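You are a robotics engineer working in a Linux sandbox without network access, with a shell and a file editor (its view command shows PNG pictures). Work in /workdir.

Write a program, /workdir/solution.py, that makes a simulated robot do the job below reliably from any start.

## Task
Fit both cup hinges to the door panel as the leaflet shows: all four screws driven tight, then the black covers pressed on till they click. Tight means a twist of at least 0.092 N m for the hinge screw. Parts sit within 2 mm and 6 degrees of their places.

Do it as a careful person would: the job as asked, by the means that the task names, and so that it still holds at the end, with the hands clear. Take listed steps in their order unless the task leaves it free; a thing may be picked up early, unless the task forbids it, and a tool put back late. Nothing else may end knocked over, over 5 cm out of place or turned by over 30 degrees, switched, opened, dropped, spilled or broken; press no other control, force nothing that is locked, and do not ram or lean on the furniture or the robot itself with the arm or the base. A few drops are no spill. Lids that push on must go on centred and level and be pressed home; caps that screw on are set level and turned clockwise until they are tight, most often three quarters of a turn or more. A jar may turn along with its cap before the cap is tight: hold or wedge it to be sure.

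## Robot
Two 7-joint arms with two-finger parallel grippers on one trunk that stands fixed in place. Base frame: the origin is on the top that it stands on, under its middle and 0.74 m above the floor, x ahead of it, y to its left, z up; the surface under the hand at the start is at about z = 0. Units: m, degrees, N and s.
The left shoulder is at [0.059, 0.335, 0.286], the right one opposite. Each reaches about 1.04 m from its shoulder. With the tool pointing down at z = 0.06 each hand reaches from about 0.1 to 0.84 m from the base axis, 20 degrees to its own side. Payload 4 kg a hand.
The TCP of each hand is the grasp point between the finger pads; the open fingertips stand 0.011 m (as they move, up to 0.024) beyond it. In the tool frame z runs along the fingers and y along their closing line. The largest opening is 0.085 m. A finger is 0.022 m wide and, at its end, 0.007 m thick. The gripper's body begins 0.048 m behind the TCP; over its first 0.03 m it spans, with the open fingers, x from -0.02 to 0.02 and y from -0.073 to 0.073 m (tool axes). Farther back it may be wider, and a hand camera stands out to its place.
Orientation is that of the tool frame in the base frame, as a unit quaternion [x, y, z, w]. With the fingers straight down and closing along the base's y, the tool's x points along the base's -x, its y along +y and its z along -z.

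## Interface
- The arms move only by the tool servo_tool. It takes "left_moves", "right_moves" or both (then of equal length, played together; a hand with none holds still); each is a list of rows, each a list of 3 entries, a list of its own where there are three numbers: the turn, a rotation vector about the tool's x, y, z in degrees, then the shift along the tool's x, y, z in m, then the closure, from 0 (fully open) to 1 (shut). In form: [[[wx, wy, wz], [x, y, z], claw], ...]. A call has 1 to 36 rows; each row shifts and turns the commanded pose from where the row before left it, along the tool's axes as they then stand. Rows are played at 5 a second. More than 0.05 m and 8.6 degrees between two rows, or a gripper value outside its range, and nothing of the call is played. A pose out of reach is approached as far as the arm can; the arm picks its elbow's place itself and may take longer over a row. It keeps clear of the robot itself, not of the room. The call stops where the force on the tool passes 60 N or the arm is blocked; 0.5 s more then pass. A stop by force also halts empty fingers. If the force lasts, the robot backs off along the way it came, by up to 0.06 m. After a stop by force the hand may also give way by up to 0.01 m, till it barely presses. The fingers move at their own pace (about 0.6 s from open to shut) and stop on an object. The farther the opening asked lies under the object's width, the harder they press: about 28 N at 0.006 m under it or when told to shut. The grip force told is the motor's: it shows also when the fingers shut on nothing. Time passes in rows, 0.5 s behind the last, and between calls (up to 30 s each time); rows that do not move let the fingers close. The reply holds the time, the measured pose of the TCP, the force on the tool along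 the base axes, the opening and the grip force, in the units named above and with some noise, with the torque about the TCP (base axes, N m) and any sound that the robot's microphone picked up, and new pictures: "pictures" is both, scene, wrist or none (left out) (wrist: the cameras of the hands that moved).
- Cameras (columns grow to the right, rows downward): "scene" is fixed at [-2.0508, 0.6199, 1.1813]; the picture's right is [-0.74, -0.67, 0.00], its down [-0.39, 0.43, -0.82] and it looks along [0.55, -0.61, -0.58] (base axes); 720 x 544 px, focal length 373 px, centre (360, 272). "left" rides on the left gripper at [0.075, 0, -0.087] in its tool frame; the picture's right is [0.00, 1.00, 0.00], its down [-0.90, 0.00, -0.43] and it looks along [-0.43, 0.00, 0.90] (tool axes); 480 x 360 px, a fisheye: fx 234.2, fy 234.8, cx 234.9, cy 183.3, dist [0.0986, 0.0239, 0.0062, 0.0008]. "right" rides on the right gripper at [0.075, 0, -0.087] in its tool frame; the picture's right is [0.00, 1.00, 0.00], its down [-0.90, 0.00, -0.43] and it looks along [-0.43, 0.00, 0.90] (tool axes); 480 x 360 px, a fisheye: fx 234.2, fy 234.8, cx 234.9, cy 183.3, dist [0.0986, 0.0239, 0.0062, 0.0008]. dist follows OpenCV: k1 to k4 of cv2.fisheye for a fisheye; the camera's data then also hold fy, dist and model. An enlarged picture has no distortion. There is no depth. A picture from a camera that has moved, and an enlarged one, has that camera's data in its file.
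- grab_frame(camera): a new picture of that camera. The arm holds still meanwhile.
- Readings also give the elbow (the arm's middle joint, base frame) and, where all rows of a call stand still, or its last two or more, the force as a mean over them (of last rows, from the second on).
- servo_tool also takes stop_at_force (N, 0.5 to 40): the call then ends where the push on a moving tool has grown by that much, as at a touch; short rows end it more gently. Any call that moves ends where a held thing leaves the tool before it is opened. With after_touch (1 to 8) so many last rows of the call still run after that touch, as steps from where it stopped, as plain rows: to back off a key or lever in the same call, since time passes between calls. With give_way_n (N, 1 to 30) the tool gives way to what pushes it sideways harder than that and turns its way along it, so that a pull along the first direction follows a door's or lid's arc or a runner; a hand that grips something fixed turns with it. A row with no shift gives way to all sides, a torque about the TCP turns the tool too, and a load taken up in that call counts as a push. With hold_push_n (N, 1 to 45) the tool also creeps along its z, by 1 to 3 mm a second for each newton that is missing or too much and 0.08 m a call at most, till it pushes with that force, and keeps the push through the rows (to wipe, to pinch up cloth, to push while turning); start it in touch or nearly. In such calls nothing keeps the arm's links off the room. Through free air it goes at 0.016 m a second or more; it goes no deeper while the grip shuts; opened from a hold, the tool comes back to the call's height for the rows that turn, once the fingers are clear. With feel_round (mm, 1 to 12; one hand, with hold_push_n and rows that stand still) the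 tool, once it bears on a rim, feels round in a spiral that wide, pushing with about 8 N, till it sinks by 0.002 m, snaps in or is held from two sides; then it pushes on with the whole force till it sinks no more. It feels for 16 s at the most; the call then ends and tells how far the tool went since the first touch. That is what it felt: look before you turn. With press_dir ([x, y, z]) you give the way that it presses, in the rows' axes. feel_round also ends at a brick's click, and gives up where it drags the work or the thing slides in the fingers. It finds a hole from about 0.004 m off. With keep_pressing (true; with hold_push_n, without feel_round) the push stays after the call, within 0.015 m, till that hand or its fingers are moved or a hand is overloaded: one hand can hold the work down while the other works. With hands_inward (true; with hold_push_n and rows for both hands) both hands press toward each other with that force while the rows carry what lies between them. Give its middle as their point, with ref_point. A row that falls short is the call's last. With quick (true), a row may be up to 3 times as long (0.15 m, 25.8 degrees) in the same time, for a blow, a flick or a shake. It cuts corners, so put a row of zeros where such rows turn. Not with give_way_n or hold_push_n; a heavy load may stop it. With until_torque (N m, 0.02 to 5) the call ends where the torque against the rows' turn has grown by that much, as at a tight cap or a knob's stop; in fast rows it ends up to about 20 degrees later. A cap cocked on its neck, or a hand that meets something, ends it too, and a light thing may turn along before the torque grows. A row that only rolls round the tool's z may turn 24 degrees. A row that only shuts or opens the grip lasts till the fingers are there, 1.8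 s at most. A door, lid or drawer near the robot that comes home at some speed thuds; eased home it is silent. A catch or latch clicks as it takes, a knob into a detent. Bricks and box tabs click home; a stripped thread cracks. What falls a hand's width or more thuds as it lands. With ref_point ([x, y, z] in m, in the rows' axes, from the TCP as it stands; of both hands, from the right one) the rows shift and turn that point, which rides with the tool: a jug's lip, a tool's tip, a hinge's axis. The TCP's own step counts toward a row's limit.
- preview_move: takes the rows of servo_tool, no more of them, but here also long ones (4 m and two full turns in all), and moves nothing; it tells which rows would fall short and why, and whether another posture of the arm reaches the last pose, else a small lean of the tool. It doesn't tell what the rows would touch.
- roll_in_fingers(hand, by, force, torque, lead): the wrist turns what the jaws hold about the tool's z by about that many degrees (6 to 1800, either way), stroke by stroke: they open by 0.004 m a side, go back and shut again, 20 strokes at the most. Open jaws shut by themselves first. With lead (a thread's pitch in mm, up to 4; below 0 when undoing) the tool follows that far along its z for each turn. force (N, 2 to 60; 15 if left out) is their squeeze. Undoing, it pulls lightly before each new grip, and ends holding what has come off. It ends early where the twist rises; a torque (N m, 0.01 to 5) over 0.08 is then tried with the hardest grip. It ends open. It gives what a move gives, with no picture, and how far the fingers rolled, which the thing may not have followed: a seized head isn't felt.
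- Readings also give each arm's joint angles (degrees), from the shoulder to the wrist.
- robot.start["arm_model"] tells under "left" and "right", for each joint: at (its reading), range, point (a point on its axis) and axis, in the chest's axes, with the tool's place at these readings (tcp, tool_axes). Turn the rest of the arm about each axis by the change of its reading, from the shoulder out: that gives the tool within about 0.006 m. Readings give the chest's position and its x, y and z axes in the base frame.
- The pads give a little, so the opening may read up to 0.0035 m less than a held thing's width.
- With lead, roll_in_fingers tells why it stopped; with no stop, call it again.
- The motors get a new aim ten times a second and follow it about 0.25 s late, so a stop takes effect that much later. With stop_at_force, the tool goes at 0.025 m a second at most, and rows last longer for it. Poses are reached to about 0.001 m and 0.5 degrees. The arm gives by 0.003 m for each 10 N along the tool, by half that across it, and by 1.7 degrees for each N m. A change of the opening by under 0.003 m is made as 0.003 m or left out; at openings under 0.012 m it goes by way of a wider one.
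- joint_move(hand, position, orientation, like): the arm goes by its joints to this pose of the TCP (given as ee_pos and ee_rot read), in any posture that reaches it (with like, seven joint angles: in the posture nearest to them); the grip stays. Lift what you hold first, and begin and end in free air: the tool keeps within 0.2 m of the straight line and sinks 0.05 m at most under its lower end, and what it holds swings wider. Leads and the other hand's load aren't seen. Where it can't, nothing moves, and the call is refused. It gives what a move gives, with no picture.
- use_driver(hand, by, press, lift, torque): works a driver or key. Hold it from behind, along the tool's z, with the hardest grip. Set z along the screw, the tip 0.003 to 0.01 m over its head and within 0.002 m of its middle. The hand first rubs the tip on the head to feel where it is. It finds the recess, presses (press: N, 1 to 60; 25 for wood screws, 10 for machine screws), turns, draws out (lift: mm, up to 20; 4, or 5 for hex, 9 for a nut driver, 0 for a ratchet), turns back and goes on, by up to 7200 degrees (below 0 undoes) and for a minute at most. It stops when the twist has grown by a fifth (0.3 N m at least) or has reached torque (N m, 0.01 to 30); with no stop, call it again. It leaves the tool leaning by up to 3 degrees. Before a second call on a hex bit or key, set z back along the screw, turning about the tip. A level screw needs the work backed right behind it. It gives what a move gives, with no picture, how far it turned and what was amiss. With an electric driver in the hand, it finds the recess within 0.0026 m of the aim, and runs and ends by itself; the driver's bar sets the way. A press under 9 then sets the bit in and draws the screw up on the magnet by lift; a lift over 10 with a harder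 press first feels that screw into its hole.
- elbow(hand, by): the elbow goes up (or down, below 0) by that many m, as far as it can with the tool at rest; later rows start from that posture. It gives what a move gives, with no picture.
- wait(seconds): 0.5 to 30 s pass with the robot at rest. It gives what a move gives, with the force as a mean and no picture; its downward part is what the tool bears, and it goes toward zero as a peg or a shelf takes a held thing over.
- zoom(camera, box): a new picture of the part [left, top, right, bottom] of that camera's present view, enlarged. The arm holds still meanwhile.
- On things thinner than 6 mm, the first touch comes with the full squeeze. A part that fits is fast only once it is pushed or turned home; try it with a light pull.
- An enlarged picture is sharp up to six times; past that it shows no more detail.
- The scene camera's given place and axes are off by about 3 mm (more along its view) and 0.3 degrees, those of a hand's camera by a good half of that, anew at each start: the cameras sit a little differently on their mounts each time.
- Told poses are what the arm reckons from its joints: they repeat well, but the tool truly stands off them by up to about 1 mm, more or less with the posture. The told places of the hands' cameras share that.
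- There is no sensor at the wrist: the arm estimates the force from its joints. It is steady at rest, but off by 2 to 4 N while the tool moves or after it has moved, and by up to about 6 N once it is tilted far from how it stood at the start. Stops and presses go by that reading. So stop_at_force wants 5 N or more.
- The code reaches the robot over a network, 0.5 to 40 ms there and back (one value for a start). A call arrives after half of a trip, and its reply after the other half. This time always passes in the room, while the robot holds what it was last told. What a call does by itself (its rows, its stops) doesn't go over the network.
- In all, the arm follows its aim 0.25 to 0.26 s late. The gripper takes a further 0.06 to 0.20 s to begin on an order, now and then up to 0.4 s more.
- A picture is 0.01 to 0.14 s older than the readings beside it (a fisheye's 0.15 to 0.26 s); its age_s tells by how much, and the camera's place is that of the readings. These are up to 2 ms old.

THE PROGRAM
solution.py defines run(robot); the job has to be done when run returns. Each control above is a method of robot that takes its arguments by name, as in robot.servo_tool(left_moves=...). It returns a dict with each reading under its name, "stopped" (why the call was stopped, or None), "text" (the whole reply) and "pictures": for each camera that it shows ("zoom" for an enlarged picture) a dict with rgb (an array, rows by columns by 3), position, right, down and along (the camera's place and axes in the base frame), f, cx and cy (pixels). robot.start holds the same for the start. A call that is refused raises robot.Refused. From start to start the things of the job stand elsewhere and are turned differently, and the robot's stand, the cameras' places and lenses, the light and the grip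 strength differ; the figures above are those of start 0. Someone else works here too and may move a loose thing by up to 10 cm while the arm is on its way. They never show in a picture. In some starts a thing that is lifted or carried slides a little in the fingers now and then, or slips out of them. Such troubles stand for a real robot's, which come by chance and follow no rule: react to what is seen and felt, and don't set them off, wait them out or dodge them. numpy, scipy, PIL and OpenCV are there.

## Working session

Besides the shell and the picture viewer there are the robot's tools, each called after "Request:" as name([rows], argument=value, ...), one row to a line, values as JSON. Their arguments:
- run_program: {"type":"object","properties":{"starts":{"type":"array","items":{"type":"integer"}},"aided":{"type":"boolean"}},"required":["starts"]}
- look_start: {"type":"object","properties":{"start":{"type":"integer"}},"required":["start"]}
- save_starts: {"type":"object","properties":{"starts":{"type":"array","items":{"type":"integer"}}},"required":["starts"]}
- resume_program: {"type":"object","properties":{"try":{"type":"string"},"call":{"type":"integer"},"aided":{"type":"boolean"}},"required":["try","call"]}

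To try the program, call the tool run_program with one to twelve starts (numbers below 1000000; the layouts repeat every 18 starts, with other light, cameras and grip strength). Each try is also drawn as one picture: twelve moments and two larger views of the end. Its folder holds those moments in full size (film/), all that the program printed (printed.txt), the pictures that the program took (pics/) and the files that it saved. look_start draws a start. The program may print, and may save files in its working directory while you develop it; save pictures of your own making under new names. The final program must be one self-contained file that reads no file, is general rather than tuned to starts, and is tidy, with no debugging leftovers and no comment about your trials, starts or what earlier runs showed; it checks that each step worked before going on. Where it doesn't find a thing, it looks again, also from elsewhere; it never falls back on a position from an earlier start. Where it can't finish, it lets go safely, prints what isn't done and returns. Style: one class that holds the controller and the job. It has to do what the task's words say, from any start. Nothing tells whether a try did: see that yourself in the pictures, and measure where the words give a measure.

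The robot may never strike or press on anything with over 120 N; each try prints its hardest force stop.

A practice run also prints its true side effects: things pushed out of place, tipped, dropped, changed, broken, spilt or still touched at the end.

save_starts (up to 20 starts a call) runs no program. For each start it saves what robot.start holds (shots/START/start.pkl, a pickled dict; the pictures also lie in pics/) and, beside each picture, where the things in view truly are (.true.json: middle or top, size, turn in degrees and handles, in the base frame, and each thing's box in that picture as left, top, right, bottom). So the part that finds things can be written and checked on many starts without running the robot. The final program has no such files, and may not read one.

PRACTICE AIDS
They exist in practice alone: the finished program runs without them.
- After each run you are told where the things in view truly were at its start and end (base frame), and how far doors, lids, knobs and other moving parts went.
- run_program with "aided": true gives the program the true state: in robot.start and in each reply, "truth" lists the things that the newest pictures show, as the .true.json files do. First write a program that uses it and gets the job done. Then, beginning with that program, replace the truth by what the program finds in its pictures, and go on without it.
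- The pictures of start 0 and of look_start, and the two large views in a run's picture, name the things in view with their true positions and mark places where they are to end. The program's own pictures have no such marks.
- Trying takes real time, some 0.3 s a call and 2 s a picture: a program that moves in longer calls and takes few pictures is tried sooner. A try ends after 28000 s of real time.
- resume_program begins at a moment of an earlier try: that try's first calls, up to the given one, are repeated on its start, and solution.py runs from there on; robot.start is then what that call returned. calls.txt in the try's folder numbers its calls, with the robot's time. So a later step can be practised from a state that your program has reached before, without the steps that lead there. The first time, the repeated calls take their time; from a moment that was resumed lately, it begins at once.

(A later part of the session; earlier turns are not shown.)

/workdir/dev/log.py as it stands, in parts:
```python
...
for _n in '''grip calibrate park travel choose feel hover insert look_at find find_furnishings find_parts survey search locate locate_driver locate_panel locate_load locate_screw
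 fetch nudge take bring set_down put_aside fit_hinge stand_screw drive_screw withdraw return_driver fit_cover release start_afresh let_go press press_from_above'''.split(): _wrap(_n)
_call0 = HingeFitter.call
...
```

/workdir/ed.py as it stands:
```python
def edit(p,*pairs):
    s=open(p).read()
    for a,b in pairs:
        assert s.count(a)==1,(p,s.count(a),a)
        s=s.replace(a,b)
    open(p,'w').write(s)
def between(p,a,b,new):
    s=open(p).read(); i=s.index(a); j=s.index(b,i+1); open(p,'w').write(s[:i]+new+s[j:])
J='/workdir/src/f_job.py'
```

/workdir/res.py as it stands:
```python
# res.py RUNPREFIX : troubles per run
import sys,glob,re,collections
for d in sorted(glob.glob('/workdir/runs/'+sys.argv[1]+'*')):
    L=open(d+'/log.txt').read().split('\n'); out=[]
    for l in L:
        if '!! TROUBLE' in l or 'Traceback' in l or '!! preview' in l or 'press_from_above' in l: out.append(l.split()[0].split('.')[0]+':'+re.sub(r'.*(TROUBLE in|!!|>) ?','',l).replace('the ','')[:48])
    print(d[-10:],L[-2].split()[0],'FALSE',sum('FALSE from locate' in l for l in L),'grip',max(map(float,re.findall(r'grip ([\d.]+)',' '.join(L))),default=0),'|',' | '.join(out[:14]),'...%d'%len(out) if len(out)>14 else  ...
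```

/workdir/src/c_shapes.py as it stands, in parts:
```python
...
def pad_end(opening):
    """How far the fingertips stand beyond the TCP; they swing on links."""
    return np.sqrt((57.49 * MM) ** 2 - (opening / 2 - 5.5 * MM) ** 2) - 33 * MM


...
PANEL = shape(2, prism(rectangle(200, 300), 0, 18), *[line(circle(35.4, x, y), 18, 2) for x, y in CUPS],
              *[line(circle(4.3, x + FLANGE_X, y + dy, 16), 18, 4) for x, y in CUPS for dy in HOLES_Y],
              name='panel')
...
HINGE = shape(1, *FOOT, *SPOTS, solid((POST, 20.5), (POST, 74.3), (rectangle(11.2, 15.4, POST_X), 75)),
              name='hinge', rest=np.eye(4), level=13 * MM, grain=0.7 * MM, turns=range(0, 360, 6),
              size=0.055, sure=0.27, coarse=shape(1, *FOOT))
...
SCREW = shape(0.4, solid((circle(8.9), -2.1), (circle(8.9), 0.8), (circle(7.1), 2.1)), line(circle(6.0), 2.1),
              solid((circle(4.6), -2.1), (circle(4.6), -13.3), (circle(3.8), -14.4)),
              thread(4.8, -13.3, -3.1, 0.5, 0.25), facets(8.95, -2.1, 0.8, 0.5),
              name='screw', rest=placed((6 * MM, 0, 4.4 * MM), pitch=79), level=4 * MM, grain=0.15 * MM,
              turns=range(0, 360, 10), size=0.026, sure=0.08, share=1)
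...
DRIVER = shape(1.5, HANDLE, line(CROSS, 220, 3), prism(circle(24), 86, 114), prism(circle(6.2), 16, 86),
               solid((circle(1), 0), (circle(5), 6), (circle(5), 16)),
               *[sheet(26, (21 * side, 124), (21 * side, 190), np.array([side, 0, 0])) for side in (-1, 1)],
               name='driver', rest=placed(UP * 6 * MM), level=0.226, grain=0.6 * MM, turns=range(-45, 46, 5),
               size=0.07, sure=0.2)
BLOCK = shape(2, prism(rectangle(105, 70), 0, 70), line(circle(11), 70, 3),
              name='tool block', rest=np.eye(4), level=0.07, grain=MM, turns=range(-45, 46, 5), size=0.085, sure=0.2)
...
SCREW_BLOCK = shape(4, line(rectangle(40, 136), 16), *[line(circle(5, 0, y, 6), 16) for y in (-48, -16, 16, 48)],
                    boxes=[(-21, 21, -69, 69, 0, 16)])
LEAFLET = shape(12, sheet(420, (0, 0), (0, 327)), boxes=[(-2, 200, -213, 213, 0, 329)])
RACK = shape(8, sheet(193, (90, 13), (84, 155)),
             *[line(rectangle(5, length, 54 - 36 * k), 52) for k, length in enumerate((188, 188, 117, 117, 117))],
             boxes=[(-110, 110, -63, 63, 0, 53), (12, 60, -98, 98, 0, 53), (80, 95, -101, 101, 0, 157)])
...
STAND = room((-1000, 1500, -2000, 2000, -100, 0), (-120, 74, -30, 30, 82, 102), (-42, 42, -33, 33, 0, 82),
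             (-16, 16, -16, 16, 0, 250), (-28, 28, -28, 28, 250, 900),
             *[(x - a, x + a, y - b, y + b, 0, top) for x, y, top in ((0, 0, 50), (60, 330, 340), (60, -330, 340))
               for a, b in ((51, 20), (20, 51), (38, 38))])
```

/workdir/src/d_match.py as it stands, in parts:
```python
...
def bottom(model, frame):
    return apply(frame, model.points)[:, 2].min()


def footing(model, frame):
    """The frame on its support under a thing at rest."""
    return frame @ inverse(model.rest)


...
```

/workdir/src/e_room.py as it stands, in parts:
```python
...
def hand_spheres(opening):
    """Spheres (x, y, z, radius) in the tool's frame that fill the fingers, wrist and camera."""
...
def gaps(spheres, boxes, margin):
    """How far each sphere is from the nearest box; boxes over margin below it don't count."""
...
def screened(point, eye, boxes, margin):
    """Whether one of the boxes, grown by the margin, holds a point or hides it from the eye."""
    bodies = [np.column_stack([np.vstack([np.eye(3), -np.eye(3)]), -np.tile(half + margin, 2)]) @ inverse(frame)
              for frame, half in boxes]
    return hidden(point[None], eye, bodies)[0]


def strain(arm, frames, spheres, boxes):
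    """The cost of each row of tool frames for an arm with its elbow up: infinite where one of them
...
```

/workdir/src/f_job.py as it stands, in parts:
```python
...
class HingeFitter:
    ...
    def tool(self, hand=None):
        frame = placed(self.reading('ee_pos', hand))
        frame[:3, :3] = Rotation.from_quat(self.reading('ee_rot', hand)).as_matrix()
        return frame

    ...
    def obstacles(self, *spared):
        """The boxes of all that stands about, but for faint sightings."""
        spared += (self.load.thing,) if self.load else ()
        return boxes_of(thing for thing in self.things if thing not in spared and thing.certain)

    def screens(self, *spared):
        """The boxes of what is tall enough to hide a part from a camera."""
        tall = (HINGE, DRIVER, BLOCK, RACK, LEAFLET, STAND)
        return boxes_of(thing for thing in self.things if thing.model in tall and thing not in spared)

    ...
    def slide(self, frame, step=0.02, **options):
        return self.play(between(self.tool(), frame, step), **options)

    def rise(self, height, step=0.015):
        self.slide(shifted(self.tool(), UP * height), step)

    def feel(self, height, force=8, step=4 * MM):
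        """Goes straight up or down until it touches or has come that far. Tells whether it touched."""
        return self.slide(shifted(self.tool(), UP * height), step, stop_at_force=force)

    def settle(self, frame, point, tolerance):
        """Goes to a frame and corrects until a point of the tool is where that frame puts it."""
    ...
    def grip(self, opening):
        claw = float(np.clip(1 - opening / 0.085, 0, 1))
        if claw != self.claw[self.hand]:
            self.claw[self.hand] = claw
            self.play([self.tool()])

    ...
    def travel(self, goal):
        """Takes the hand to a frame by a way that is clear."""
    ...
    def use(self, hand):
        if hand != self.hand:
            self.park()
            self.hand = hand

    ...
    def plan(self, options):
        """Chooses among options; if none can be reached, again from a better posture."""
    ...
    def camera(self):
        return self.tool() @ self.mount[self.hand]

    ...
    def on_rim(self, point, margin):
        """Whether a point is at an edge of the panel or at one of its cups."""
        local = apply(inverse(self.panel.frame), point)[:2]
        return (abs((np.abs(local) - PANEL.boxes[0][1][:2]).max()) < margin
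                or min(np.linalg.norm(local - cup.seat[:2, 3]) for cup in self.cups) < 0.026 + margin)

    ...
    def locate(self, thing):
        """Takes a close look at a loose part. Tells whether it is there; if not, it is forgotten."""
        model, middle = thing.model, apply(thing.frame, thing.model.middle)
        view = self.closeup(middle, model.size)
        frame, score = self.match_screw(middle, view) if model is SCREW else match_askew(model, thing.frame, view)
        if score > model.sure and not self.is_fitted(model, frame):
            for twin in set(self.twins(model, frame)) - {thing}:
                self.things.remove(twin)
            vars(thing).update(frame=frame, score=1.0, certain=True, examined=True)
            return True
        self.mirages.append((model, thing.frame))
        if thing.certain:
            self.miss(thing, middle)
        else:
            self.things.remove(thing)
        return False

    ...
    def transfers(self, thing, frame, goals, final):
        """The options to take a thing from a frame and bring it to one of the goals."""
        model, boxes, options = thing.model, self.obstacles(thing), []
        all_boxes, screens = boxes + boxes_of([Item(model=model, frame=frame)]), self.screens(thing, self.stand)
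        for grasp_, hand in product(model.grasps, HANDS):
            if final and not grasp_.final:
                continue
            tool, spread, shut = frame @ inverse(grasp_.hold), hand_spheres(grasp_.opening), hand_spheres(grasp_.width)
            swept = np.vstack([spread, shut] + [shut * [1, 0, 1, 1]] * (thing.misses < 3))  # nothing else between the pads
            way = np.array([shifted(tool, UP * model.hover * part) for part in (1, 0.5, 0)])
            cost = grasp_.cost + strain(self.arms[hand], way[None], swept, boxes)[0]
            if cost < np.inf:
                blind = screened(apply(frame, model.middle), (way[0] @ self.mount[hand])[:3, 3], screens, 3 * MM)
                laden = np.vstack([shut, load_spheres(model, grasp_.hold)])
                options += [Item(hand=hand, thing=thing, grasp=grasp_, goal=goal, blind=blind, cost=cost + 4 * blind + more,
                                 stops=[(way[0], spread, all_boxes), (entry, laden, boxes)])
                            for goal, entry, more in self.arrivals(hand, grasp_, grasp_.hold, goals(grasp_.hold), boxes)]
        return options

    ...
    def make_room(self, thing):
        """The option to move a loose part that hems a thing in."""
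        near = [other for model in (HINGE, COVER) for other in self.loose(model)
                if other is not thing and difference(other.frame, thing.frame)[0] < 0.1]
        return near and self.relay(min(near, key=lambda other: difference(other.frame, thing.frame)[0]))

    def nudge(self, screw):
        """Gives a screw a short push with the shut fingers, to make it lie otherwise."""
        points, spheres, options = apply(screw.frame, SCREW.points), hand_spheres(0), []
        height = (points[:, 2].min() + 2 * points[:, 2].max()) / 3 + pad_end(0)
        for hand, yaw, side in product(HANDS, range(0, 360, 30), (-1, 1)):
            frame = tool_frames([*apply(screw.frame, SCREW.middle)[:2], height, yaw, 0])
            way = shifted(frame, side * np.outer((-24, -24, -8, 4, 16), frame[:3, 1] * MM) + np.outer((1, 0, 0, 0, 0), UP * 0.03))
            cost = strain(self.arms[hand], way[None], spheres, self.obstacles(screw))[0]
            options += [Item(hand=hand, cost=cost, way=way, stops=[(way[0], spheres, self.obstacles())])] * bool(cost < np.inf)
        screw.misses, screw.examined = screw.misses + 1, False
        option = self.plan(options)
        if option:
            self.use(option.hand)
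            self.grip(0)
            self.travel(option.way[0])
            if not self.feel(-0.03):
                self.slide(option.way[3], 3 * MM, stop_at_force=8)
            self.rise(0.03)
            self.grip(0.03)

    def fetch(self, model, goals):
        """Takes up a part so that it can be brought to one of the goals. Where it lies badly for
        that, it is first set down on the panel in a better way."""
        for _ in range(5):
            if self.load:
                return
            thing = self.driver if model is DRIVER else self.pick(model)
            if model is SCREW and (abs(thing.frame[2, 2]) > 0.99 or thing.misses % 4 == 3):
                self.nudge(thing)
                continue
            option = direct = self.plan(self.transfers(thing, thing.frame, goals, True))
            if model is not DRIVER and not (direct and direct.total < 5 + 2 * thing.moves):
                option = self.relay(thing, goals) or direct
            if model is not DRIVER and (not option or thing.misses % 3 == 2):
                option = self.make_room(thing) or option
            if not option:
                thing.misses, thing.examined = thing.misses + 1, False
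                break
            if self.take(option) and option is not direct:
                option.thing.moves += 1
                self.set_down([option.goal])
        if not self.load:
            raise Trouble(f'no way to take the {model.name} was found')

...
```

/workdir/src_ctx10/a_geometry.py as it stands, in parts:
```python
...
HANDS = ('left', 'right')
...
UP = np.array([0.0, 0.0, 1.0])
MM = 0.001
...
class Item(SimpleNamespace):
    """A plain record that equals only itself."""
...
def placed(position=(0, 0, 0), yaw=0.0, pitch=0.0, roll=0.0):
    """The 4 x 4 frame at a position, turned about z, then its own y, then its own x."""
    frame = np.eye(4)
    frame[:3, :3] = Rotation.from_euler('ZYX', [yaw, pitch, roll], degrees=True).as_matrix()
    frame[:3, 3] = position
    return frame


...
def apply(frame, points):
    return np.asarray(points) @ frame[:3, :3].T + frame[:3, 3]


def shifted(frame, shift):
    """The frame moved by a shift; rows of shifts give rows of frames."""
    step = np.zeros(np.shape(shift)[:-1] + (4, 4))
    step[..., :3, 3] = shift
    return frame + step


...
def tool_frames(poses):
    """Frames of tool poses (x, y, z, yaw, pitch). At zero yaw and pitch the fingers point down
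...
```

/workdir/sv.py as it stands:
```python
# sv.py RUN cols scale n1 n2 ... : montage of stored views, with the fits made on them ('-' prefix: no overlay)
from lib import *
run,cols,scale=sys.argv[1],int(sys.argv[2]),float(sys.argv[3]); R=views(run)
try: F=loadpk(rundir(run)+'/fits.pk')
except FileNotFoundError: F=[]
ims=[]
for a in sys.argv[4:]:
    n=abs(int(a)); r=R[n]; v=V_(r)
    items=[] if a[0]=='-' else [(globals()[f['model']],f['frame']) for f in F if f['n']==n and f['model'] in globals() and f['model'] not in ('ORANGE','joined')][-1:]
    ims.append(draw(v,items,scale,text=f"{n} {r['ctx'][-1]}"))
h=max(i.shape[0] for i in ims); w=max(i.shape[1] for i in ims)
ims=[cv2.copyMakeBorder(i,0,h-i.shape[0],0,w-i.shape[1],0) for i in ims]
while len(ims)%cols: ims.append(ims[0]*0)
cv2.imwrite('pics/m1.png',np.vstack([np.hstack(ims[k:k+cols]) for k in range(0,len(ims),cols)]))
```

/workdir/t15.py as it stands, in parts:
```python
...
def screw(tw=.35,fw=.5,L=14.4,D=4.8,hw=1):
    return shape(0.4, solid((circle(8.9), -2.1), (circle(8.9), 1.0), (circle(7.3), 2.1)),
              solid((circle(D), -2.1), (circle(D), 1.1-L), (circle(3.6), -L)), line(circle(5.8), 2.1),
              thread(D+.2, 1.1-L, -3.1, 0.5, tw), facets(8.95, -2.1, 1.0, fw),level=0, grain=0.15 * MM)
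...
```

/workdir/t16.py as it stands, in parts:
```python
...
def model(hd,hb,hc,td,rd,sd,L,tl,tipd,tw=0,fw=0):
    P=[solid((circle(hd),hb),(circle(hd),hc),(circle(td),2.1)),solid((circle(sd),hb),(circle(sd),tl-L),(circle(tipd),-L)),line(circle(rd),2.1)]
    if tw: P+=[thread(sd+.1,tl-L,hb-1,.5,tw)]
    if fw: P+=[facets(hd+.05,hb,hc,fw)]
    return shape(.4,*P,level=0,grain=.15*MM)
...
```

```bash
cd /workdir && python res.py 041 | cut -c1-260; grep -n "no way to take" runs/041_start132/log.txt | head -3; grep -v " thing \|glitter\|match joined" runs/041_start132/log.txt | cut -c1-250 | awk '/set the left screw|left screw of the left hinge/{f=1} f' | head -90
```

```text
1_start124 1220.6 FALSE 1 grip 37.1 | 510:travel : screw slipped out of fingers | 612:bring : no way to bring screw was found | 612:bring : no way to bring screw was found | 612:bring : no way to bring screw was found | 629:travel : arm has no clear way to its
1_start125 982.3 FALSE 0 grip 34.4 |  
1_start126 1500.9 FALSE 2 grip 33.7 | 812:drive_screw : screw was not driven home | 918:drive_screw : screw was not driven home | 1029:drive_screw : screw was not driven home | 1140:drive_screw : screw was not driven home | 1290:take : cover slipped out of fin
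1_start127 1065.4 FALSE 0 grip 37.5 | 332:hover : screw slipped out of fingers 
1_start128 1145.0 FALSE 0 grip 30.1 | 120:insert : hinge did not go in | 400:travel : screw slipped out of fingers | 1058:travel : cover slipped out of fingers 
1_start129 1083.6 FALSE 0 grip 38.3 | 126:insert : hinge did not go in 
1_start130 899.0 FALSE 1 grip 30.3 |  
1_start131 1299.9 FALSE 4 grip 33.3 | 273:travel : screw slipped out of fingers | 484:insert : screw did not go in | 488:travel : screw slipped out of fingers | 503:fetch : no way to take screw was found | 623:locate_panel : panel is not where it was seen | 75
1_start132 2303.2 FALSE 59 grip 37.6 | 223:travel : screw slipped out of fingers | 286:travel : screw slipped out of fingers | 591:fetch : no way to take screw was found | 1217:fetch : no way to take screw was found | 1593:fetch : no way to take screw was foun
1_start133 1179.6 FALSE 2 grip 33.4 | 505:take : fingers did not get hold of cover | 522:take : fingers did not get hold of cover | 1074:press_from_above r 
1_start134 1159.5 FALSE 1 grip 34.7 | 145:travel : hinge slipped out of fingers 
1_start135 999.5 FALSE 0 grip 33.4 | 533:locate_panel : panel is not where it was seen | 595:insert : screw did not go in 
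537: 591.9 c385  !! TROUBLE in fetch : no way to take the screw was found
1357:1217.4 c855  !! TROUBLE in fetch : no way to take the screw was found
1842:1593.1 c1211 !! TROUBLE in fetch : no way to take the screw was found
 583.3 c380  > stand_screw l the left screw of the left hinge
 583.3 c380  >> fetch l screw
 583.3 c380  >>> look_at l
 586.6 c381     * elbow stop:  heard: None turned None (425.3 99.8 74.1|34 -17) F [2.5, -0.4, -1.4] T [-0.24, 0.37, 0.08] open 0.0157
 586.6 c381     choose 256 finite 256 -> ('left', np.float64(0.74), ['(288.3 -21.8 64.6|0 5)']) 0.3s
 589.5 c383     at l (288.6 -22.0 65.3|0 5) J [27, 44, -41, 106, 32, 45, 95]
 589.5 c383  >>> locate l 
 589.5 c384     view 94 [('panel', 355, 64, 9, -86.0, 0), ('hinge', 427, 155, 44, -86.0, 3), ('hinge', 440, -15, 44, -86.0, 3), ('screw', 251, -17, 3, -154.0, 79), ('screw', 418, 132, 25, -12.0, 0), ('screw', 427, 7, 26, 174.0, 0), ('cover', 131, -15
 589.5 c384     fit v94 match SCREW (255.5 -21.9 4.4|-53.6 79.0 -0.0) 0.26 from (260.7 -21.3 4.4|0.0 79.0 0.0)
 591.9 c385     * elbow stop:  heard: None turned None (288.8 -22.2 65.0|0 5) F [2.5, 2.5, -0.9] T [-0.6, 0.33, 0.19] open 0.0157
 591.9 c385     choose 0 finite 0 -> None 0.0s
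 591.9 c385     choose 0 finite 0 -> None 0.0s
 591.9 c385  !! TROUBLE in fetch : no way to take the screw was found
 591.9 c385  > stand_screw l the left screw of the left hinge
 591.9 c385  >> fetch l screw
 591.9 c385  >>> look_at l
 591.9 c385     choose 254 finite 254 -> ('left', np.float64(0.94), ['(218.5 -16.5 64.6|-180 5)']) 0.5s
 605.0 c389     at l (218.3 -16.4 64.2|-180 5) J [97, 35, 39, 121, -32, 32, -36]
 605.0 c389  >>> locate l 
 605.0 c390     view 95 [('panel', 355, 64, 9, -86.0, 0), ('hinge', 427, 155, 44, -86.0, 3), ('hinge', 440, -15, 44, -86.0, 3), ('screw', 251, -17, 3, -154.0, 79), ('screw', 418, 132, 25, -12.0, 0), ('screw', 427, 7, 26, 174.0, 0), ('cover', 131, -15
 605.0 c390     fit v95 match SCREW (257.5 -21.8 21.9|-54.1 79.0 0.0) 0.14 from (261.8 -17.0 21.9|0.0 79.0 0.0)
 605.0 c390     fit v95 match SCREW (254.7 -22.5 4.4|-53.1 79.0 0.0) 0.24 from (258.1 -17.0 4.4|0.0 79.0 0.0)
 608.0 c391     * elbow stop:  heard: None turned None (218.2 -16.6 64.4|-180 5) F [3.9, 0.3, -0.8] T [-0.27, 0.51, 0.04] open 0.0157
 608.0 c391     choose 0 finite 0 -> None 0.0s
 608.0 c391     choose 164 finite 164 -> ('left', np.float64(10.83), ['(250.5 -17.8 57.2|-168 -20)', '(292.9 151.3 74.7|-145 -20)']) 0.4s
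 608.0 c391  >>> take l 
 616.6 c396     at l (250.6 -17.6 57.0|-168 -20) J [52, 39, 6, 108, -29, 48, -36]
 618.0 c397  >>>> locate l 
 618.0 c398     view 96 [('panel', 355, 64, 9, -86.0, 0), ('hinge', 427, 155, 44, -86.0, 3), ('hinge', 440, -15, 44, -86.0, 3), ('screw', 251, -17, 3, -154.0, 79), ('screw', 418, 132, 25, -12.0, 0), ('screw', 427, 7, 26, 174.0, 0), ('cover', 131, -15
 618.0 c398     fit v96 match SCREW (269.5 -11.7 21.9|-62.1 79.0 0.0) 0.06 from (273.0 -14.4 21.9|0.0 79.0 0.0)
 618.0 c398     fit v96 match SCREW (250.9 -13.4 4.4|-74.9 79.0 -0.0) 0.09 from (257.7 -17.5 4.4|0.0 79.0 0.0)
 618.0 c398  !! FALSE from locate
 618.0 c398  !! FALSE from take
 618.0 c398  >>> search l
 623.0 c399     feel False (250.6 -17.9 107.6|-168 -20) F [1.6, 1.3, -1.7] load None
 623.0 c399  >>>> look_at l
 623.0 c399     choose 89 finite 89 -> ('left', np.float64(0.59), ['(189.5 -17.1 311.5|-180 8)']) 0.2s
 627.2 c402     at l (189.3 -17.5 311.7|-180 8) J [82, 7, 7, 98, 7, 72, -77]
 628.9 c409  >>>> find_parts l
 628.9 c409  >>> look_at l
 628.9 c409     choose 264 finite 264 -> ('left', np.float64(0.5), ['(214.9 -45.4 56.3|-150 17)']) 0.3s
 636.1 c412     at l (214.7 -44.4 56.4|-150 17) J [89, 38, 14, 110, 13, 39, -118]
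 636.1 c412  >>> locate l 
 636.1 c413     view 103 [('panel', 355, 64, 9, -86.0, 0), ('hinge', 427, 155, 44, -86.0, 3), ('hinge', 440, -15, 44, -86.0, 3), ('screw', 251, -17, 3, -154.0, 79), ('screw', 431, -38, 26, 176.0, 0), ('screw', 418, 132, 25, -12.0, 0), ('screw', 427, 
 636.1 c413     fit v103 match SCREW (254.3 -22.5 21.9|-52.9 79.0 0.0) 0.24 from (260.5 -23.0 21.9|0.0 79.0 0.0)
 636.1 c413     fit v103 match SCREW (254.7 -22.6 4.4|-53.2 79.0 0.0) 0.26 from (260.5 -23.2 4.4|0.0 79.0 0.0)
 636.1 c413     choose 0 finite 0 -> None 0.0s
 636.1 c413     choose 164 finite 164 -> ('left', np.float64(11.05), ['(250.6 -17.9 57.2|-168 -20)', '(292.9 151.3 74.7|-145 -20)']) 0.4s
 636.1 c413  >>> take l 
 647.0 c418     at l (250.4 -17.5 56.8|-169 -20) J [35, 42, -20, 107, -7, 43, -57]
 647.0 c418  >>>> locate l 
 647.0 c419     view 104 [('panel', 355, 64, 9, -86.0, 0), ('hinge', 427, 155, 44, -86.0, 3), ('hinge', 440, -15, 44, -86.0, 3), ('screw', 251, -17, 3, -154.0, 79), ('screw', 431, -38, 26, 176.0, 0), ('screw', 418, 132, 25, -12.0, 0), ('screw', 427, 
 647.0 c419     fit v104 match SCREW (269.3 -11.8 21.9|-61.6 79.0 0.0) 0.06 from (273.1 -14.5 21.9|0.0 79.0 0.0)
 647.0 c419     fit v104 match SCREW (250.0 -8.1 4.4|-75.2 79.0 -0.0) 0.09 from (257.8 -17.6 4.4|0.0 79.0 0.0)
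 647.0 c419  !! FALSE from locate
 647.0 c419  !! FALSE from take
 647.0 c419  >>> search l
 652.0 c420     feel False (250.8 -17.6 106.5|-169 -20) F [2.0, 1.5, -0.5] load None
 652.0 c420  >>>> look_at l
 652.0 c420     choose 89 finite 89 -> ('left', np.float64(0.6), ['(189.5 -17.2 311.5|-180 8)']) 0.1s
 655.0 c422     at l (189.5 -18.0 311.6|-180 8) J [58, 9, -21, 97, 12, 74, -82]
 656.5 c429  >>>> find_parts l
 656.5 c429  >>> look_at l
 656.5 c429     choose 208 finite 208 -> ('left', np.float64(0.94), ['(177.2 -94.2 56.3|60 17)']) 0.3s
 663.4 c431     at l (177.1 -94.3 56.2|60 17) J [36, 43, -42, 117, 40, 21, 17]
 663.4 c431  >>> locate l 
 663.4 c432     view 111 [('panel', 355, 64, 9, -86.0, 0), ('hinge', 427, 155, 44, -86.0, 3), ('hinge', 440, -15, 44, -86.0, 3), ('screw', 431, -38, 26, 176.0, 0), ('screw', 418, 132, 25, -12.0, 0), ('screw', 427, 7, 26, 174.0, 0), ('cover', 131, -15
 663.4 c432     fit v111 match SCREW (154.3 -135.0 14.4|28.0 79.0 -0.0) 0.16 from (160.1 -133.2 14.4|0.0 79.0 0.0)
 663.4 c432     fit v111 match SCREW (154.4 -135.0 4.4|27.8 79.0 -0.0) 0.16 from (160.1 -133.3 4.4|0.0 79.0 0.0)
 663.4 c432  !! FALSE from locate
 663.4 c432  >>> look_at l
 668.2 c433     * elbow stop:  heard: None turned None (176.9 -94.4 56.5|60 17) F [1.3, 1.0, -1.4] T [-0.32, 0.21, -0.04] open 0.0851
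 668.2 c433     choose 270 finite 270 -> ('left', np.float64(0.34), ['(354.0 -127.0 56.3|90 17)']) 0.1s
 673.1 c437     at l (353.5 -126.6 56.7|90 17) J [54, 41, 4, 101, -30, 27, 64]
 673.1 c437  >>> locate l 
 673.1 c438     view 112 [('panel', 355, 64, 9, -86.0, 0), ('hinge', 427, 155, 44, -86.0, 3), ('hinge', 440, -15, 44, -86.0, 3), ('screw', 431, -38, 26, 176.0, 0), ('screw', 418, 132, 25, -12.0, 0), ('screw', 427, 7, 26, 174.0, 0), ('cover', 131, -15
 673.1 c438     fit v112 match SCREW (353.7 -175.7 14.4|50.1 79.0 0.0) 0.17 from (359.4 -172.4 14.4|0.0 79.0 0.0)
 673.1 c438     fit v112 match SCREW (366.1 -187.8 4.4|-40.1 79.0 0.0) 0.17 from (359.5 -172.4 4.4|0.0 79.0 0.0)
 673.1 c438  !! FALSE from locate
 673.1 c438  >>> look_at l
 673.1 c438     choose 281 finite 281 -> ('left', np.float64(0.19), ['(391.9 -147.3 66.3|60 17)']) 0.0s
 676.6 c440     at l (392.6 -147.5 66.7|60 17) J [45, 48, -2, 83, -20, 46, 87]
 676.6 c440  >>> locate l 
 676.6 c441     view 113 [('panel', 355, 64, 9, -86.0, 0), ('hinge', 427, 155, 44, -86.0, 3), ('hinge', 440, -15, 44, -86.0, 3), ('screw', 431, -38, 26, 176.0, 0), ('screw', 418, 132, 25, -12.0, 0), ('screw', 427, 7, 26, 174.0, 0), ('cover', 131, -15
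 676.6 c441     fit v113 match SCREW (352.5 -177.1 14.4|143.5 79.0 0.0) 0.14 from (374.8 -186.4 14.4|0.0 79.0 0.0)
 676.6 c441     fit v113 match SCREW (351.5 -176.2 4.4|143.0 79.0 -0.0) 0.15 from (374.7 -186.4 4.4|0.0 79.0 0.0)
 676.6 c441  !! FALSE from locate
 676.6 c441  >>> search l
 681.6 c442     feel False (392.7 -147.9 116.5|60 17) F [0.7, 2.1, -1.4] load None
 681.6 c442  >>>> look_at l
```

```bash
cd /workdir && python - <<'E'
from ed import *
between(J,'    def nudge(self, screw):','    def fetch(self, model, goals):','''    def shove(self, screw):
        """Makes a screw lie better: one that stands on end is pushed over with a pad, any other is
        pinched as it lies and dragged into the open. Tells whether a way for that was found."""
        upright, middle, boxes = on_end(screw.frame), apply(screw.frame, SCREW.middle), self.obstacles(screw)
        height = bottom(SCREW, screw.frame) + pad_end(0.009) + (11 if upright else 1.2) * MM
        spheres, options = np.vstack([hand_spheres(0.028), hand_spheres(0.009) * [1, 0, 1, 1]]), []
        for hand, yaw, aside, side in product(HANDS, range(0, 360, 10), (0, 3, -3, 6, -6, 8.5, -8.5), (-1, 1)):
            frame = tool_frames([*middle[:2], height, yaw, 0]) @ placed((aside * MM, 0, 0))
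            stroke = side * 0.025 * frame[:3, int(upright)]
            way = shifted(frame, [UP * 0.03, 0 * UP, stroke / 2, stroke])
            free = gaps(np.array([[*middle + stroke, 0]]), boxes, 0)[0]
            cost = (strain(self.arms[hand], way[None], spheres, boxes)[0] + (aside / 6) ** 2
                    + 4 * max(1 - free / 0.03, 0) + 2 * self.on_rim(middle + stroke, 0.015))
            options += [Item(hand=hand, cost=cost, way=way, stops=[(way[0], spheres, boxes)])] * bool(cost < np.inf)
        option = self.plan(options)
        if option:
            screw.moves, screw.misses, screw.examined = screw.moves + 1, screw.misses + 1, False
            self.use(option.hand)
            self.grip(0.028)
            self.travel(option.way[0])
            self.dead_ends.append(option.way[0])
            self.settle(shifted(option.way[1], UP * 0.022), np.zeros(3), 0.5 * MM)
            if not self.feel(-0.022, step=3 * MM):
                self.grip(0.028 if upright else 0)
                self.slide(option.way[3], 3 * MM, stop_at_force=10)
                screw.frame = shifted(screw.frame, (self.tool() - option.way[1])[:3, 3] * [1, 1, 0])
                self.grip(0.028)
            self.rise(0.03)
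        return option is not None

''')
edit(J,('''            if model is SCREW and (abs(thing.frame[2, 2]) > 0.99 or thing.misses % 4 == 3):
                self.nudge(thing)
                continue
''',''),
('''                option = self.make_room(thing) or option
''','''                option = self.make_room(thing) or option
            awkward = not option or option.total > 9 + 2 * thing.moves or thing.misses % 4 == 3
            if model is SCREW and (awkward or on_end(thing.frame)) and self.shove(thing):
                continue
'''),
('''        """The boxes of what is tall enough to hide a part from a camera."""
        tall = (HINGE, DRIVER, BLOCK, RACK, LEAFLET, STAND)
''','''        """The boxes of what is tall enough to hide a part from a camera."""
        tall = (HINGE, PANEL, SCREW_BLOCK, DRIVER, BLOCK, RACK, LEAFLET, STAND)
'''),
('''                blind = screened(apply(frame, model.middle), (way[0] @ self.mount[hand])[:3, 3], screens, 3 * MM)
''','''                blind = any(screened(point, (way[0] @ self.mount[hand])[:3, 3], screens, 3 * MM) for point in marks)
'''),
('''self.screens(thing, self.stand)
''','''self.screens(thing, self.stand)
        marks = apply(frame, [model.middle] + [np.zeros(3)] * (model is SCREW)) + UP * 2 * MM
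'''),
('''        """Takes a close look at a loose part. Tells whether it is there; if not, it is forgotten."""''',
'''        """Takes a close look at a loose part. Tells whether it shows. If not, it is forgotten,
        unless the last close look showed it: then it may just be hidden from here."""'''),
('''        self.mirages.append((model, thing.frame))
        if thing.certain:
''','''        if thing.examined:
            thing.misses, thing.examined = thing.misses + 1, False
            self.dead_ends.append(self.tool())
            return False
        self.mirages.append((model, thing.frame))
        if thing.certain:
'''))
edit('/workdir/src/d_match.py',('def footing(model, frame):','''def on_end(frame):
    return abs(frame[2, 2]) > 0.99


def footing(model, frame):'''))
E
sed -i 's/ fetch nudge take/ fetch shove take/' dev/log.py
grep -n "SCREW_BLOCK" src/*.py | head; grep -v " thing \|glitter\|match joined" runs/041_start126/log.txt | cut -c1-330 | awk '/drive_screw . the left screw of the left/{f=1} f' | head -64 | grep -v "choose\|>> bring\|>> fetch"
```

```text
src/c_shapes.py:158:SCREW_BLOCK = shape(4, line(rectangle(40, 136), 16), *[line(circle(5, 0, y, 6), 16) for y in (-48, -16, 16, 48)],
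src/f_job.py:103:        tall = (HINGE, PANEL, SCREW_BLOCK, DRIVER, BLOCK, RACK, LEAFLET, STAND)
src/f_job.py:330:                SCREW_BLOCK: sweep(SCREW_BLOCK, [placed(centre - (0.19, 0, 0))], views, (0.07, 0.12, 0)),
 722.7 c464  > drive_screw l the left screw of the left hinge
 727.4 c468     at l (387.8 229.1 272.9|29 -1) J [-20, 11, -44, 105, 8, 68, 125]
 727.4 c468  >> locate_load l
 727.4 c469     view 104 [('panel', 307, 115, 9, -90.0, 0), ('hinge', 384, 200, 44, -90.0, 0), ('hinge', 384, 30, 44, -91.0, 0), ('screw', 375, 222, 25, 157.0, 0), ('screw', 374, 7, 15, 129.0, 0), ('screw', 374, 52, 15, 159.0, 0), ('screw', 375, 177, 15, 162.0, 0), ('cover', 98, -130, 5, 176.0, 0), ('cover', 490, -203, 5, 146.0,
 727.4 c470     view 105 [('panel', 307, 115, 9, -90.0, 0), ('hinge', 384, 200, 44, -90.0, 0), ('hinge', 384, 30, 44, -91.0, 0), ('screw', 375, 222, 25, 157.0, 0), ('screw', 374, 7, 15, 129.0, 0), ('screw', 374, 52, 15, 159.0, 0), ('screw', 375, 177, 15, 162.0, 0), ('cover', 98, -130, 5, 176.0, 0), ('cover', 490, -203, 5, 146.0,
 727.4 c470     fit v105 best_guess DRIVER (392.2 231.6 65.3|-151.1 0.8 -0.0) 0.48 from 
 727.4 c470     hold True (-2.4 -0.1 207.7|-0.0 -0.1 -180.0) off (-0.4 0.1 -8.7|0.0 0.1 0.0) open 0.0421 grip 32.6
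 727.4 c470  >> locate_panel l
 727.4 c471     view 106 [('panel', 307, 115, 9, -90.0, 0), ('hinge', 384, 200, 44, -90.0, 0), ('hinge', 384, 30, 44, -91.0, 0), ('screw', 375, 222, 25, 157.0, 0), ('screw', 374, 7, 15, 129.0, 0), ('screw', 374, 52, 15, 159.0, 0), ('screw', 375, 177, 15, 162.0, 0), ('cover', 98, -130, 5, 176.0, 0), ('cover', 490, -203, 5, 146.0,
 727.4 c472     view 107 [('panel', 307, 115, 9, -90.0, 0), ('hinge', 384, 200, 44, -90.0, 0), ('hinge', 384, 30, 44, -91.0, 0), ('screw', 375, 222, 25, 157.0, 0), ('screw', 374, 7, 15, 129.0, 0), ('screw', 374, 52, 15, 159.0, 0), ('screw', 375, 177, 15, 162.0, 0), ('cover', 98, -130, 5, 176.0, 0), ('cover', 490, -203, 5, 146.0,
 727.4 c472     fit v107 best_guess joined (306.1 115.5 0.0|-0.3 0.0 0.0) 0.55 from 
 727.4 c472     fit v107 refine joined (306.1 115.7 -0.7|-0.4 0.0 0.0) 0.56 from (306.1 115.5 0.0|-0.3 0.0 0.0)
 727.4 c472     fit v107 refine joined (306.1 115.5 -0.3|-0.4 0.0 0.0) 0.49 from (306.1 115.6 -0.3|-0.3 0.0 0.0)
 727.4 c472  >> locate_screw l the left screw of the left hinge
 727.4 c473     view 108 [('panel', 307, 115, 9, -90.0, 0), ('hinge', 384, 200, 44, -90.0, 0), ('hinge', 384, 30, 44, -91.0, 0), ('screw', 375, 222, 25, 157.0, 0), ('screw', 374, 7, 15, 129.0, 0), ('screw', 374, 52, 15, 159.0, 0), ('screw', 375, 177, 15, 162.0, 0), ('cover', 98, -130, 5, 176.0, 0), ('cover', 490, -203, 5, 146.0,
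 727.4 c473     fit v108 best_guess SCREW (374.9 222.8 32.5|-0.3 0.0 0.0) 0.35 from 
 727.4 c473     fit v108 best_guess BARE_HOLE (376.6 223.7 17.7|-0.3 0.0 0.0) 0.31 from 
 727.4 c473     screw seat (0.0 0.4 14.8|-0.0 0.0 0.0)
 731.9 c475     feel False (372.7 222.2 249.3|30 0) F [0.0, 0.2, -1.7] load (374.9 223.0 41.6|-150.2 0.1 0.1)
 733.0 c476     hover True (372.7 222.2 249.4|29 0) F [-0.2, 0.2, -1.4] load (374.9 222.9 41.7|-150.7 0.1 0.1)
 802.6 c477     * use_driver stop: the bit has found no recess heard: None turned 0.0 (368.8 220.1 246.5|29 -1) F [0.7, 0.2, -3.4] T [0.14, 0.23, -0.14] open 0.0421
 802.6 c477     text time: 802.6 left_ee_pos: [0.3688, 0.2201, 0.2465] left_ee_rot: [-0.253, 0.968, -0.002, 0.006] left_f {'stopped': 'the bit has found no recess', 'time': 802.6, 'head pan, tilt': [3.8, 62.8], 'turned': 0.0}
 802.6 c477  >> withdraw l
 804.2 c478     * servo_tool stop:  heard: None turned None (368.4 220.1 248.6|29 -1) F [0.9, -0.3, -4.4] T [0.26, 0.31, -0.08] open 0.0421
 805.7 c479     * servo_tool stop:  heard: None turned None (368.4 219.9 250.6|29 -1) F [0.6, 1.2, -4.2] T [0.0, 0.17, -0.14] open 0.0421
 807.2 c480     * servo_tool stop:  heard: None turned None (368.2 220.0 252.9|29 -1) F [0.4, 0.6, -3.5] T [0.07, 0.17, -0.14] open 0.0421
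 808.7 c481     * servo_tool stop:  heard: None turned None (368.2 220.2 254.5|29 -1) F [0.1, 0.8, -3.8] T [0.03, 0.1, -0.1] open 0.0421
 810.0 c482     * servo_tool stop:  heard: None turned None (368.0 220.0 257.1|29 -1) F [-0.5, 0.2, -4.6] T [0.09, 0.09, -0.11] open 0.0421
 812.3 c483     * servo_tool stop:  heard: None turned None (367.8 220.0 287.1|29 -1) F [0.8, 0.7, -4.3] T [0.06, 0.18, -0.01] open 0.0421
 812.3 c483  >> locate_load l
 812.3 c484     view 109 [('panel', 307, 115, 9, -90.0, 0), ('hinge', 384, 200, 44, -90.0, 0), ('hinge', 384, 30, 44, -91.0, 0), ('screw', 375, 222, 25, 75.0, 0), ('screw', 374, 7, 15, 129.0, 0), ('screw', 374, 52, 15, 159.0, 0), ('screw', 375, 177, 15, 162.0, 0), ('cover', 98, -130, 5, 176.0, 0), ('cover', 490, -203, 5, 146.0, 
 812.3 c485     view 110 [('panel', 307, 115, 9, -90.0, 0), ('hinge', 384, 200, 44, -90.0, 0), ('hinge', 384, 30, 44, -91.0, 0), ('screw', 375, 222, 25, 75.0, 0), ('screw', 374, 7, 15, 129.0, 0), ('screw', 374, 52, 15, 159.0, 0), ('screw', 375, 177, 15, 162.0, 0), ('cover', 98, -130, 5, 176.0, 0), ('cover', 490, -203, 5, 146.0, 
 812.3 c485     fit v110 best_guess DRIVER (372.7 221.1 79.6|-150.7 0.8 0.4) 0.46 from 
 812.3 c485     hold True (-2.6 0.0 207.6|0.0 -0.2 180.0) off (-0.6 -0.0 -8.6|-0.0 0.2 -0.0) open 0.0421 grip 31.6
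 812.3 c485  !! TROUBLE in drive_screw : the screw was not driven home
 812.3 c485  > drive_screw l the left screw of the left hinge
 816.5 c489     at l (389.1 229.9 275.4|30 0) J [-19, 11, -42, 103, 8, 69, 125]
 816.5 c489  >> locate_load l
 816.5 c490     view 111 [('panel', 307, 115, 9, -90.0, 0), ('hinge', 384, 200, 44, -90.0, 0), ('hinge', 384, 30, 44, -91.0, 0), ('screw', 375, 222, 25, 75.0, 0), ('screw', 374, 7, 15, 129.0, 0), ('screw', 374, 52, 15, 159.0, 0), ('screw', 375, 177, 15, 162.0, 0), ('cover', 98, -130, 5, 176.0, 0), ('cover', 490, -203, 5, 146.0, 
 816.5 c491     view 112 [('panel', 307, 115, 9, -90.0, 0), ('hinge', 384, 200, 44, -90.0, 0), ('hinge', 384, 30, 44, -91.0, 0), ('screw', 375, 222, 25, 75.0, 0), ('screw', 374, 7, 15, 129.0, 0), ('screw', 374, 52, 15, 159.0, 0), ('screw', 375, 177, 15, 162.0, 0), ('cover', 98, -130, 5, 176.0, 0), ('cover', 490, -203, 5, 146.0, 
 816.5 c491     fit v112 best_guess DRIVER (389.2 232.0 67.5|-150.3 -0.3 -0.5) 0.47 from 
 816.5 c491     hold True (-2.4 0.1 207.9|-0.0 -0.1 180.0) off (-0.4 -0.1 -8.9|0.0 0.1 -0.0) open 0.0421 grip 32.1
 816.5 c491  >> locate_panel l
 816.5 c492     view 113 [('panel', 307, 115, 9, -90.0, 0), ('hinge', 384, 200, 44, -90.0, 0), ('hinge', 384, 30, 44, -91.0, 0), ('screw', 375, 222, 25, 75.0, 0), ('screw', 374, 7, 15, 129.0, 0), ('screw', 374, 52, 15, 159.0, 0), ('screw', 375, 177, 15, 162.0, 0), ('cover', 98, -130, 5, 176.0, 0), ('cover', 490, -203, 5, 146.0, 
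 816.5 c493     view 114 [('panel', 307, 115, 9, -90.0, 0), ('hinge', 384, 200, 44, -90.0, 0), ('hinge', 384, 30, 44, -91.0, 0), ('screw', 375, 222, 25, 75.0, 0), ('screw', 374, 7, 15, 129.0, 0), ('screw', 374, 52, 15, 159.0, 0), ('screw', 375, 177, 15, 162.0, 0), ('cover', 98, -130, 5, 176.0, 0), ('cover', 490, -203, 5, 146.0, 
 816.5 c493     fit v114 best_guess joined (306.1 115.8 0.0|-0.3 0.0 0.0) 0.54 from 
 816.5 c493     fit v114 refine joined (306.0 115.9 -0.6|-0.4 0.0 0.0) 0.54 from (306.1 115.8 0.0|-0.3 0.0 0.0)
 816.5 c493     fit v114 refine joined (306.4 115.5 -0.3|-0.2 0.0 0.0) 0.51 from (306.1 115.9 -0.3|-0.3 0.0 0.0)
 816.5 c493  >> locate_screw l the left screw of the left hinge
 816.5 c494     view 115 [('panel', 307, 115, 9, -90.0, 0), ('hinge', 384, 200, 44, -90.0, 0), ('hinge', 384, 30, 44, -91.0, 0), ('screw', 375, 222, 25, 75.0, 0), ('screw', 374, 7, 15, 129.0, 0), ('screw', 374, 52, 15, 159.0, 0), ('screw', 375, 177, 15, 162.0, 0), ('cover', 98, -130, 5, 176.0, 0), ('cover', 490, -203, 5, 146.0, 
 816.5 c494     fit v115 best_guess SCREW (374.5 222.9 31.0|-0.1 0.0 0.0) 0.47 from 
 816.5 c494     fit v115 best_guess BARE_HOLE (376.4 224.0 17.7|-0.1 0.0 0.0) 0.25 from 
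 816.5 c494     screw seat (-0.2 0.2 13.3|-0.0 0.0 0.0)
 821.5 c496     feel False (372.9 221.5 248.3|30 0) F [1.3, -0.1, 0.1] load (374.9 221.5 40.4|-150.2 -0.1 0.3)
 833.8 c507     hover True (372.9 221.7 247.3|30 -0) F [-0.3, 0.3, -0.6] load (374.9 223.4 39.4|-150.2 0.1 -0.1)
 908.9 c508     * use_driver stop: the bit has found no recess heard: None turned 0.0 (364.9 220.2 231.2|30 -1) F [0.9, 0.5, -2.6] T [-0.17, 0.33, 0.01] open 0.0421
 908.9 c508     text time: 908.9 left_ee_pos: [0.3649, 0.2202, 0.2312] left_ee_rot: [-0.256, 0.967, -0.004, 0.013] left_f {'stopped': 'the bit has found no recess', 'time': 908.9, 'head pan, tilt': [3.8, 62.8], 'turned': 0.0}
 908.9 c508  >> withdraw l
```

```bash
cd /workdir && grep "use_driver stop\|hover True\|best_guess DRIVER\|screw seat" runs/041_start126/log.txt | awk '$1>520 && $1<1260' | cut -c1-175; grep -h "use_driver stop" runs/0[234]*/log.txt | sed 's/.*stop: //; s/ heard.*//' | sort | uniq -c; python sv.py 041_start126 4 0.62 104 105 108 109 111 112 115 110
```

```text
 532.8 c371     hover True (361.5 223.3 55.7|0 -17) F [0.4, 0.1, -1.9] load (375.7 223.5 36.8|0.1 0.1 0.0)
 541.2 c379     screw seat (-1.3 -0.2 14.8|0.0 0.0 0.0)
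 583.2 c401     fit v84 best_guess DRIVER (387.6 16.8 65.0|-150.2 -0.6 0.1) 0.51 from 
 583.2 c404     screw seat (-0.3 -0.4 14.3|0.0 0.0 0.0)
 589.0 c407     hover True (372.6 5.8 243.3|30 -1) F [-0.8, 0.2, -0.2] load (375.4 7.9 41.9|-150.1 0.1 -0.1)
 613.5 c408     * use_driver stop: the twist has grown heard: click turned 0.0 (373.5 8.2 222.1|31 -0) F [0.5, 1.2, -4.1] T [-0.05, 0.27, 0.08] open 0.0421
 623.1 c416     fit v89 best_guess DRIVER (373.9 8.0 61.6|-148.8 -0.6 0.3) 0.52 from 
 627.8 c422     fit v91 best_guess DRIVER (389.9 61.9 68.2|-150.5 -0.1 -0.2) 0.53 from 
 627.8 c425     screw seat (-1.0 -0.1 14.8|0.0 0.0 0.0)
 637.1 c431     hover True (372.8 49.8 244.0|30 -1) F [0.6, 0.9, -2.9] load (374.5 51.9 42.8|-150.3 -0.1 -0.3)
 664.2 c432     * use_driver stop: the twist has grown heard: click turned 0.0 (371.3 52.5 222.1|31 -1) F [0.4, 0.2, -5.6] T [-0.01, 0.1, 0.25] open 0.0421
 673.5 c440     fit v96 best_guess DRIVER (373.9 52.8 62.5|-149.3 -0.1 0.5) 0.54 from 
 678.7 c446     fit v98 best_guess DRIVER (393.5 184.5 63.5|-151.4 -0.6 0.3) 0.53 from 
 678.7 c449     screw seat (-0.5 -0.3 14.3|-0.0 0.0 0.0)
 687.8 c455     hover True (371.3 176.1 246.1|29 -1) F [0.9, -0.1, -1.1] load (374.5 177.3 40.8|-151.3 0.0 0.1)
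 712.7 c456     * use_driver stop: the twist has grown heard: click turned 0.0 (369.2 178.3 225.9|31 -2) F [0.8, -1.0, -4.4] T [0.23, 0.04, 0.14] open 0.0421
 722.7 c464     fit v103 best_guess DRIVER (375.0 178.1 62.4|-149.6 0.6 0.8) 0.52 from 
 727.4 c470     fit v105 best_guess DRIVER (392.2 231.6 65.3|-151.1 0.8 -0.0) 0.48 from 
 727.4 c473     screw seat (0.0 0.4 14.8|-0.0 0.0 0.0)
 733.0 c476     hover True (372.7 222.2 249.4|29 0) F [-0.2, 0.2, -1.4] load (374.9 222.9 41.7|-150.7 0.1 0.1)
 802.6 c477     * use_driver stop: the bit has found no recess heard: None turned 0.0 (368.8 220.1 246.5|29 -1) F [0.7, 0.2, -3.4] T [0.14, 0.23, -0.14] open 0.0421
 812.3 c485     fit v110 best_guess DRIVER (372.7 221.1 79.6|-150.7 0.8 0.4) 0.46 from 
 816.5 c491     fit v112 best_guess DRIVER (389.2 232.0 67.5|-150.3 -0.3 -0.5) 0.47 from 
 816.5 c494     screw seat (-0.2 0.2 13.3|-0.0 0.0 0.0)
 833.8 c507     hover True (372.9 221.7 247.3|30 -0) F [-0.3, 0.3, -0.6] load (374.9 223.4 39.4|-150.2 0.1 -0.1)
 908.9 c508     * use_driver stop: the bit has found no recess heard: None turned 0.0 (364.9 220.2 231.2|30 -1) F [0.9, 0.5, -2.6] T [-0.17, 0.33, 0.01] open 0.0421
 918.6 c516     fit v117 best_guess DRIVER (371.7 220.9 64.9|-150.3 1.3 0.9) 0.47 from 
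 920.6 c520     fit v119 best_guess DRIVER (390.7 231.3 65.4|-150.2 -0.0 -0.0) 0.47 from 
 920.6 c523     screw seat (-0.5 0.1 14.3|-0.0 0.0 0.0)
 926.9 c526     hover True (373.3 221.4 249.1|30 -0) F [-1.1, -1.3, -2.4] load (375.0 222.5 41.5|-150.3 -0.0 -0.0)
1019.6 c527     * use_driver stop: it turns freely and follows no thread heard: None turned 0.0 (366.3 219.2 233.3|30 -2) F [2.1, 0.5, -1.6] T [0.03, 0.52, -0.03] open 0.0421
1029.1 c535     fit v124 best_guess DRIVER (372.1 221.5 63.1|-150.2 1.0 0.3) 0.45 from 
1031.3 c539     fit v126 best_guess DRIVER (391.2 231.7 67.5|-149.9 0.0 -0.2) 0.46 from 
1031.3 c542     screw seat (-0.5 0.1 14.8|-0.0 0.0 0.0)
1048.6 c555     hover True (373.2 218.9 252.4|30 -1) F [1.9, 1.2, -1.2] load (375.3 221.3 42.0|-150.1 0.2 -0.3)
1131.6 c556     * use_driver stop: it turns freely and follows no thread heard: None turned 0.0 (367.2 217.2 234.9|30 -3) F [1.2, -0.5, -2.5] T [-0.08, 0.38, -0.04] open 0.042
1140.8 c564     fit v131 best_guess DRIVER (367.5 216.7 60.9|-149.8 -1.0 0.2) 0.52 from 
1149.0 c570     fit v133 best_guess DRIVER (357.6 331.4 107.6|1.0 -0.4 -0.2) 0.57 from 
1155.0 c574     hover True (386.7 332.2 289.9|-180 -4) F [0.1, 0.6, -1.3] load (381.1 333.6 75.7|0.1 0.1 0.3)
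1194.3 c593     fit v137 best_guess DRIVER (363.4 239.7 66.8|-60.3 0.6 -0.7) 0.53 from 
1194.3 c596     screw seat (-0.3 0.1 12.3|-0.0 0.0 0.0)
1204.6 c603     hover True (376.0 219.3 238.3|119 0) F [1.5, 2.1, -2.4] load (375.4 223.2 38.9|-60.7 0.2 0.3)
1228.7 c604     * use_driver stop: the twist has grown heard: click turned 0.0 (371.9 223.3 220.0|121 2) F [1.5, 0.7, -4.9] T [-0.05, 0.2, 0.27] open 0.0421
1239.3 c612     fit v142 best_guess DRIVER (376.9 221.7 63.3|-59.6 -1.9 1.1) 0.51 from 
1244.8 c618     fit v144 best_guess DRIVER (358.1 334.5 105.1|-0.2 -0.0 -0.3) 0.54 from 
1250.2 c622     hover True (384.4 332.7 275.6|180 1) F [0.6, 0.9, -2.4] load (381.5 333.5 76.0|-0.2 -0.0 0.2)
      2 it turns freely and follows no thread
      2 the bit climbs out: the screw is home, or wants a harder push
      4 the bit has found no recess
      1 the bit has left its recess
     13 the force on the tool passed its limit at 60 N (the readings are from after the stop); the
    228 the twist has grown
```

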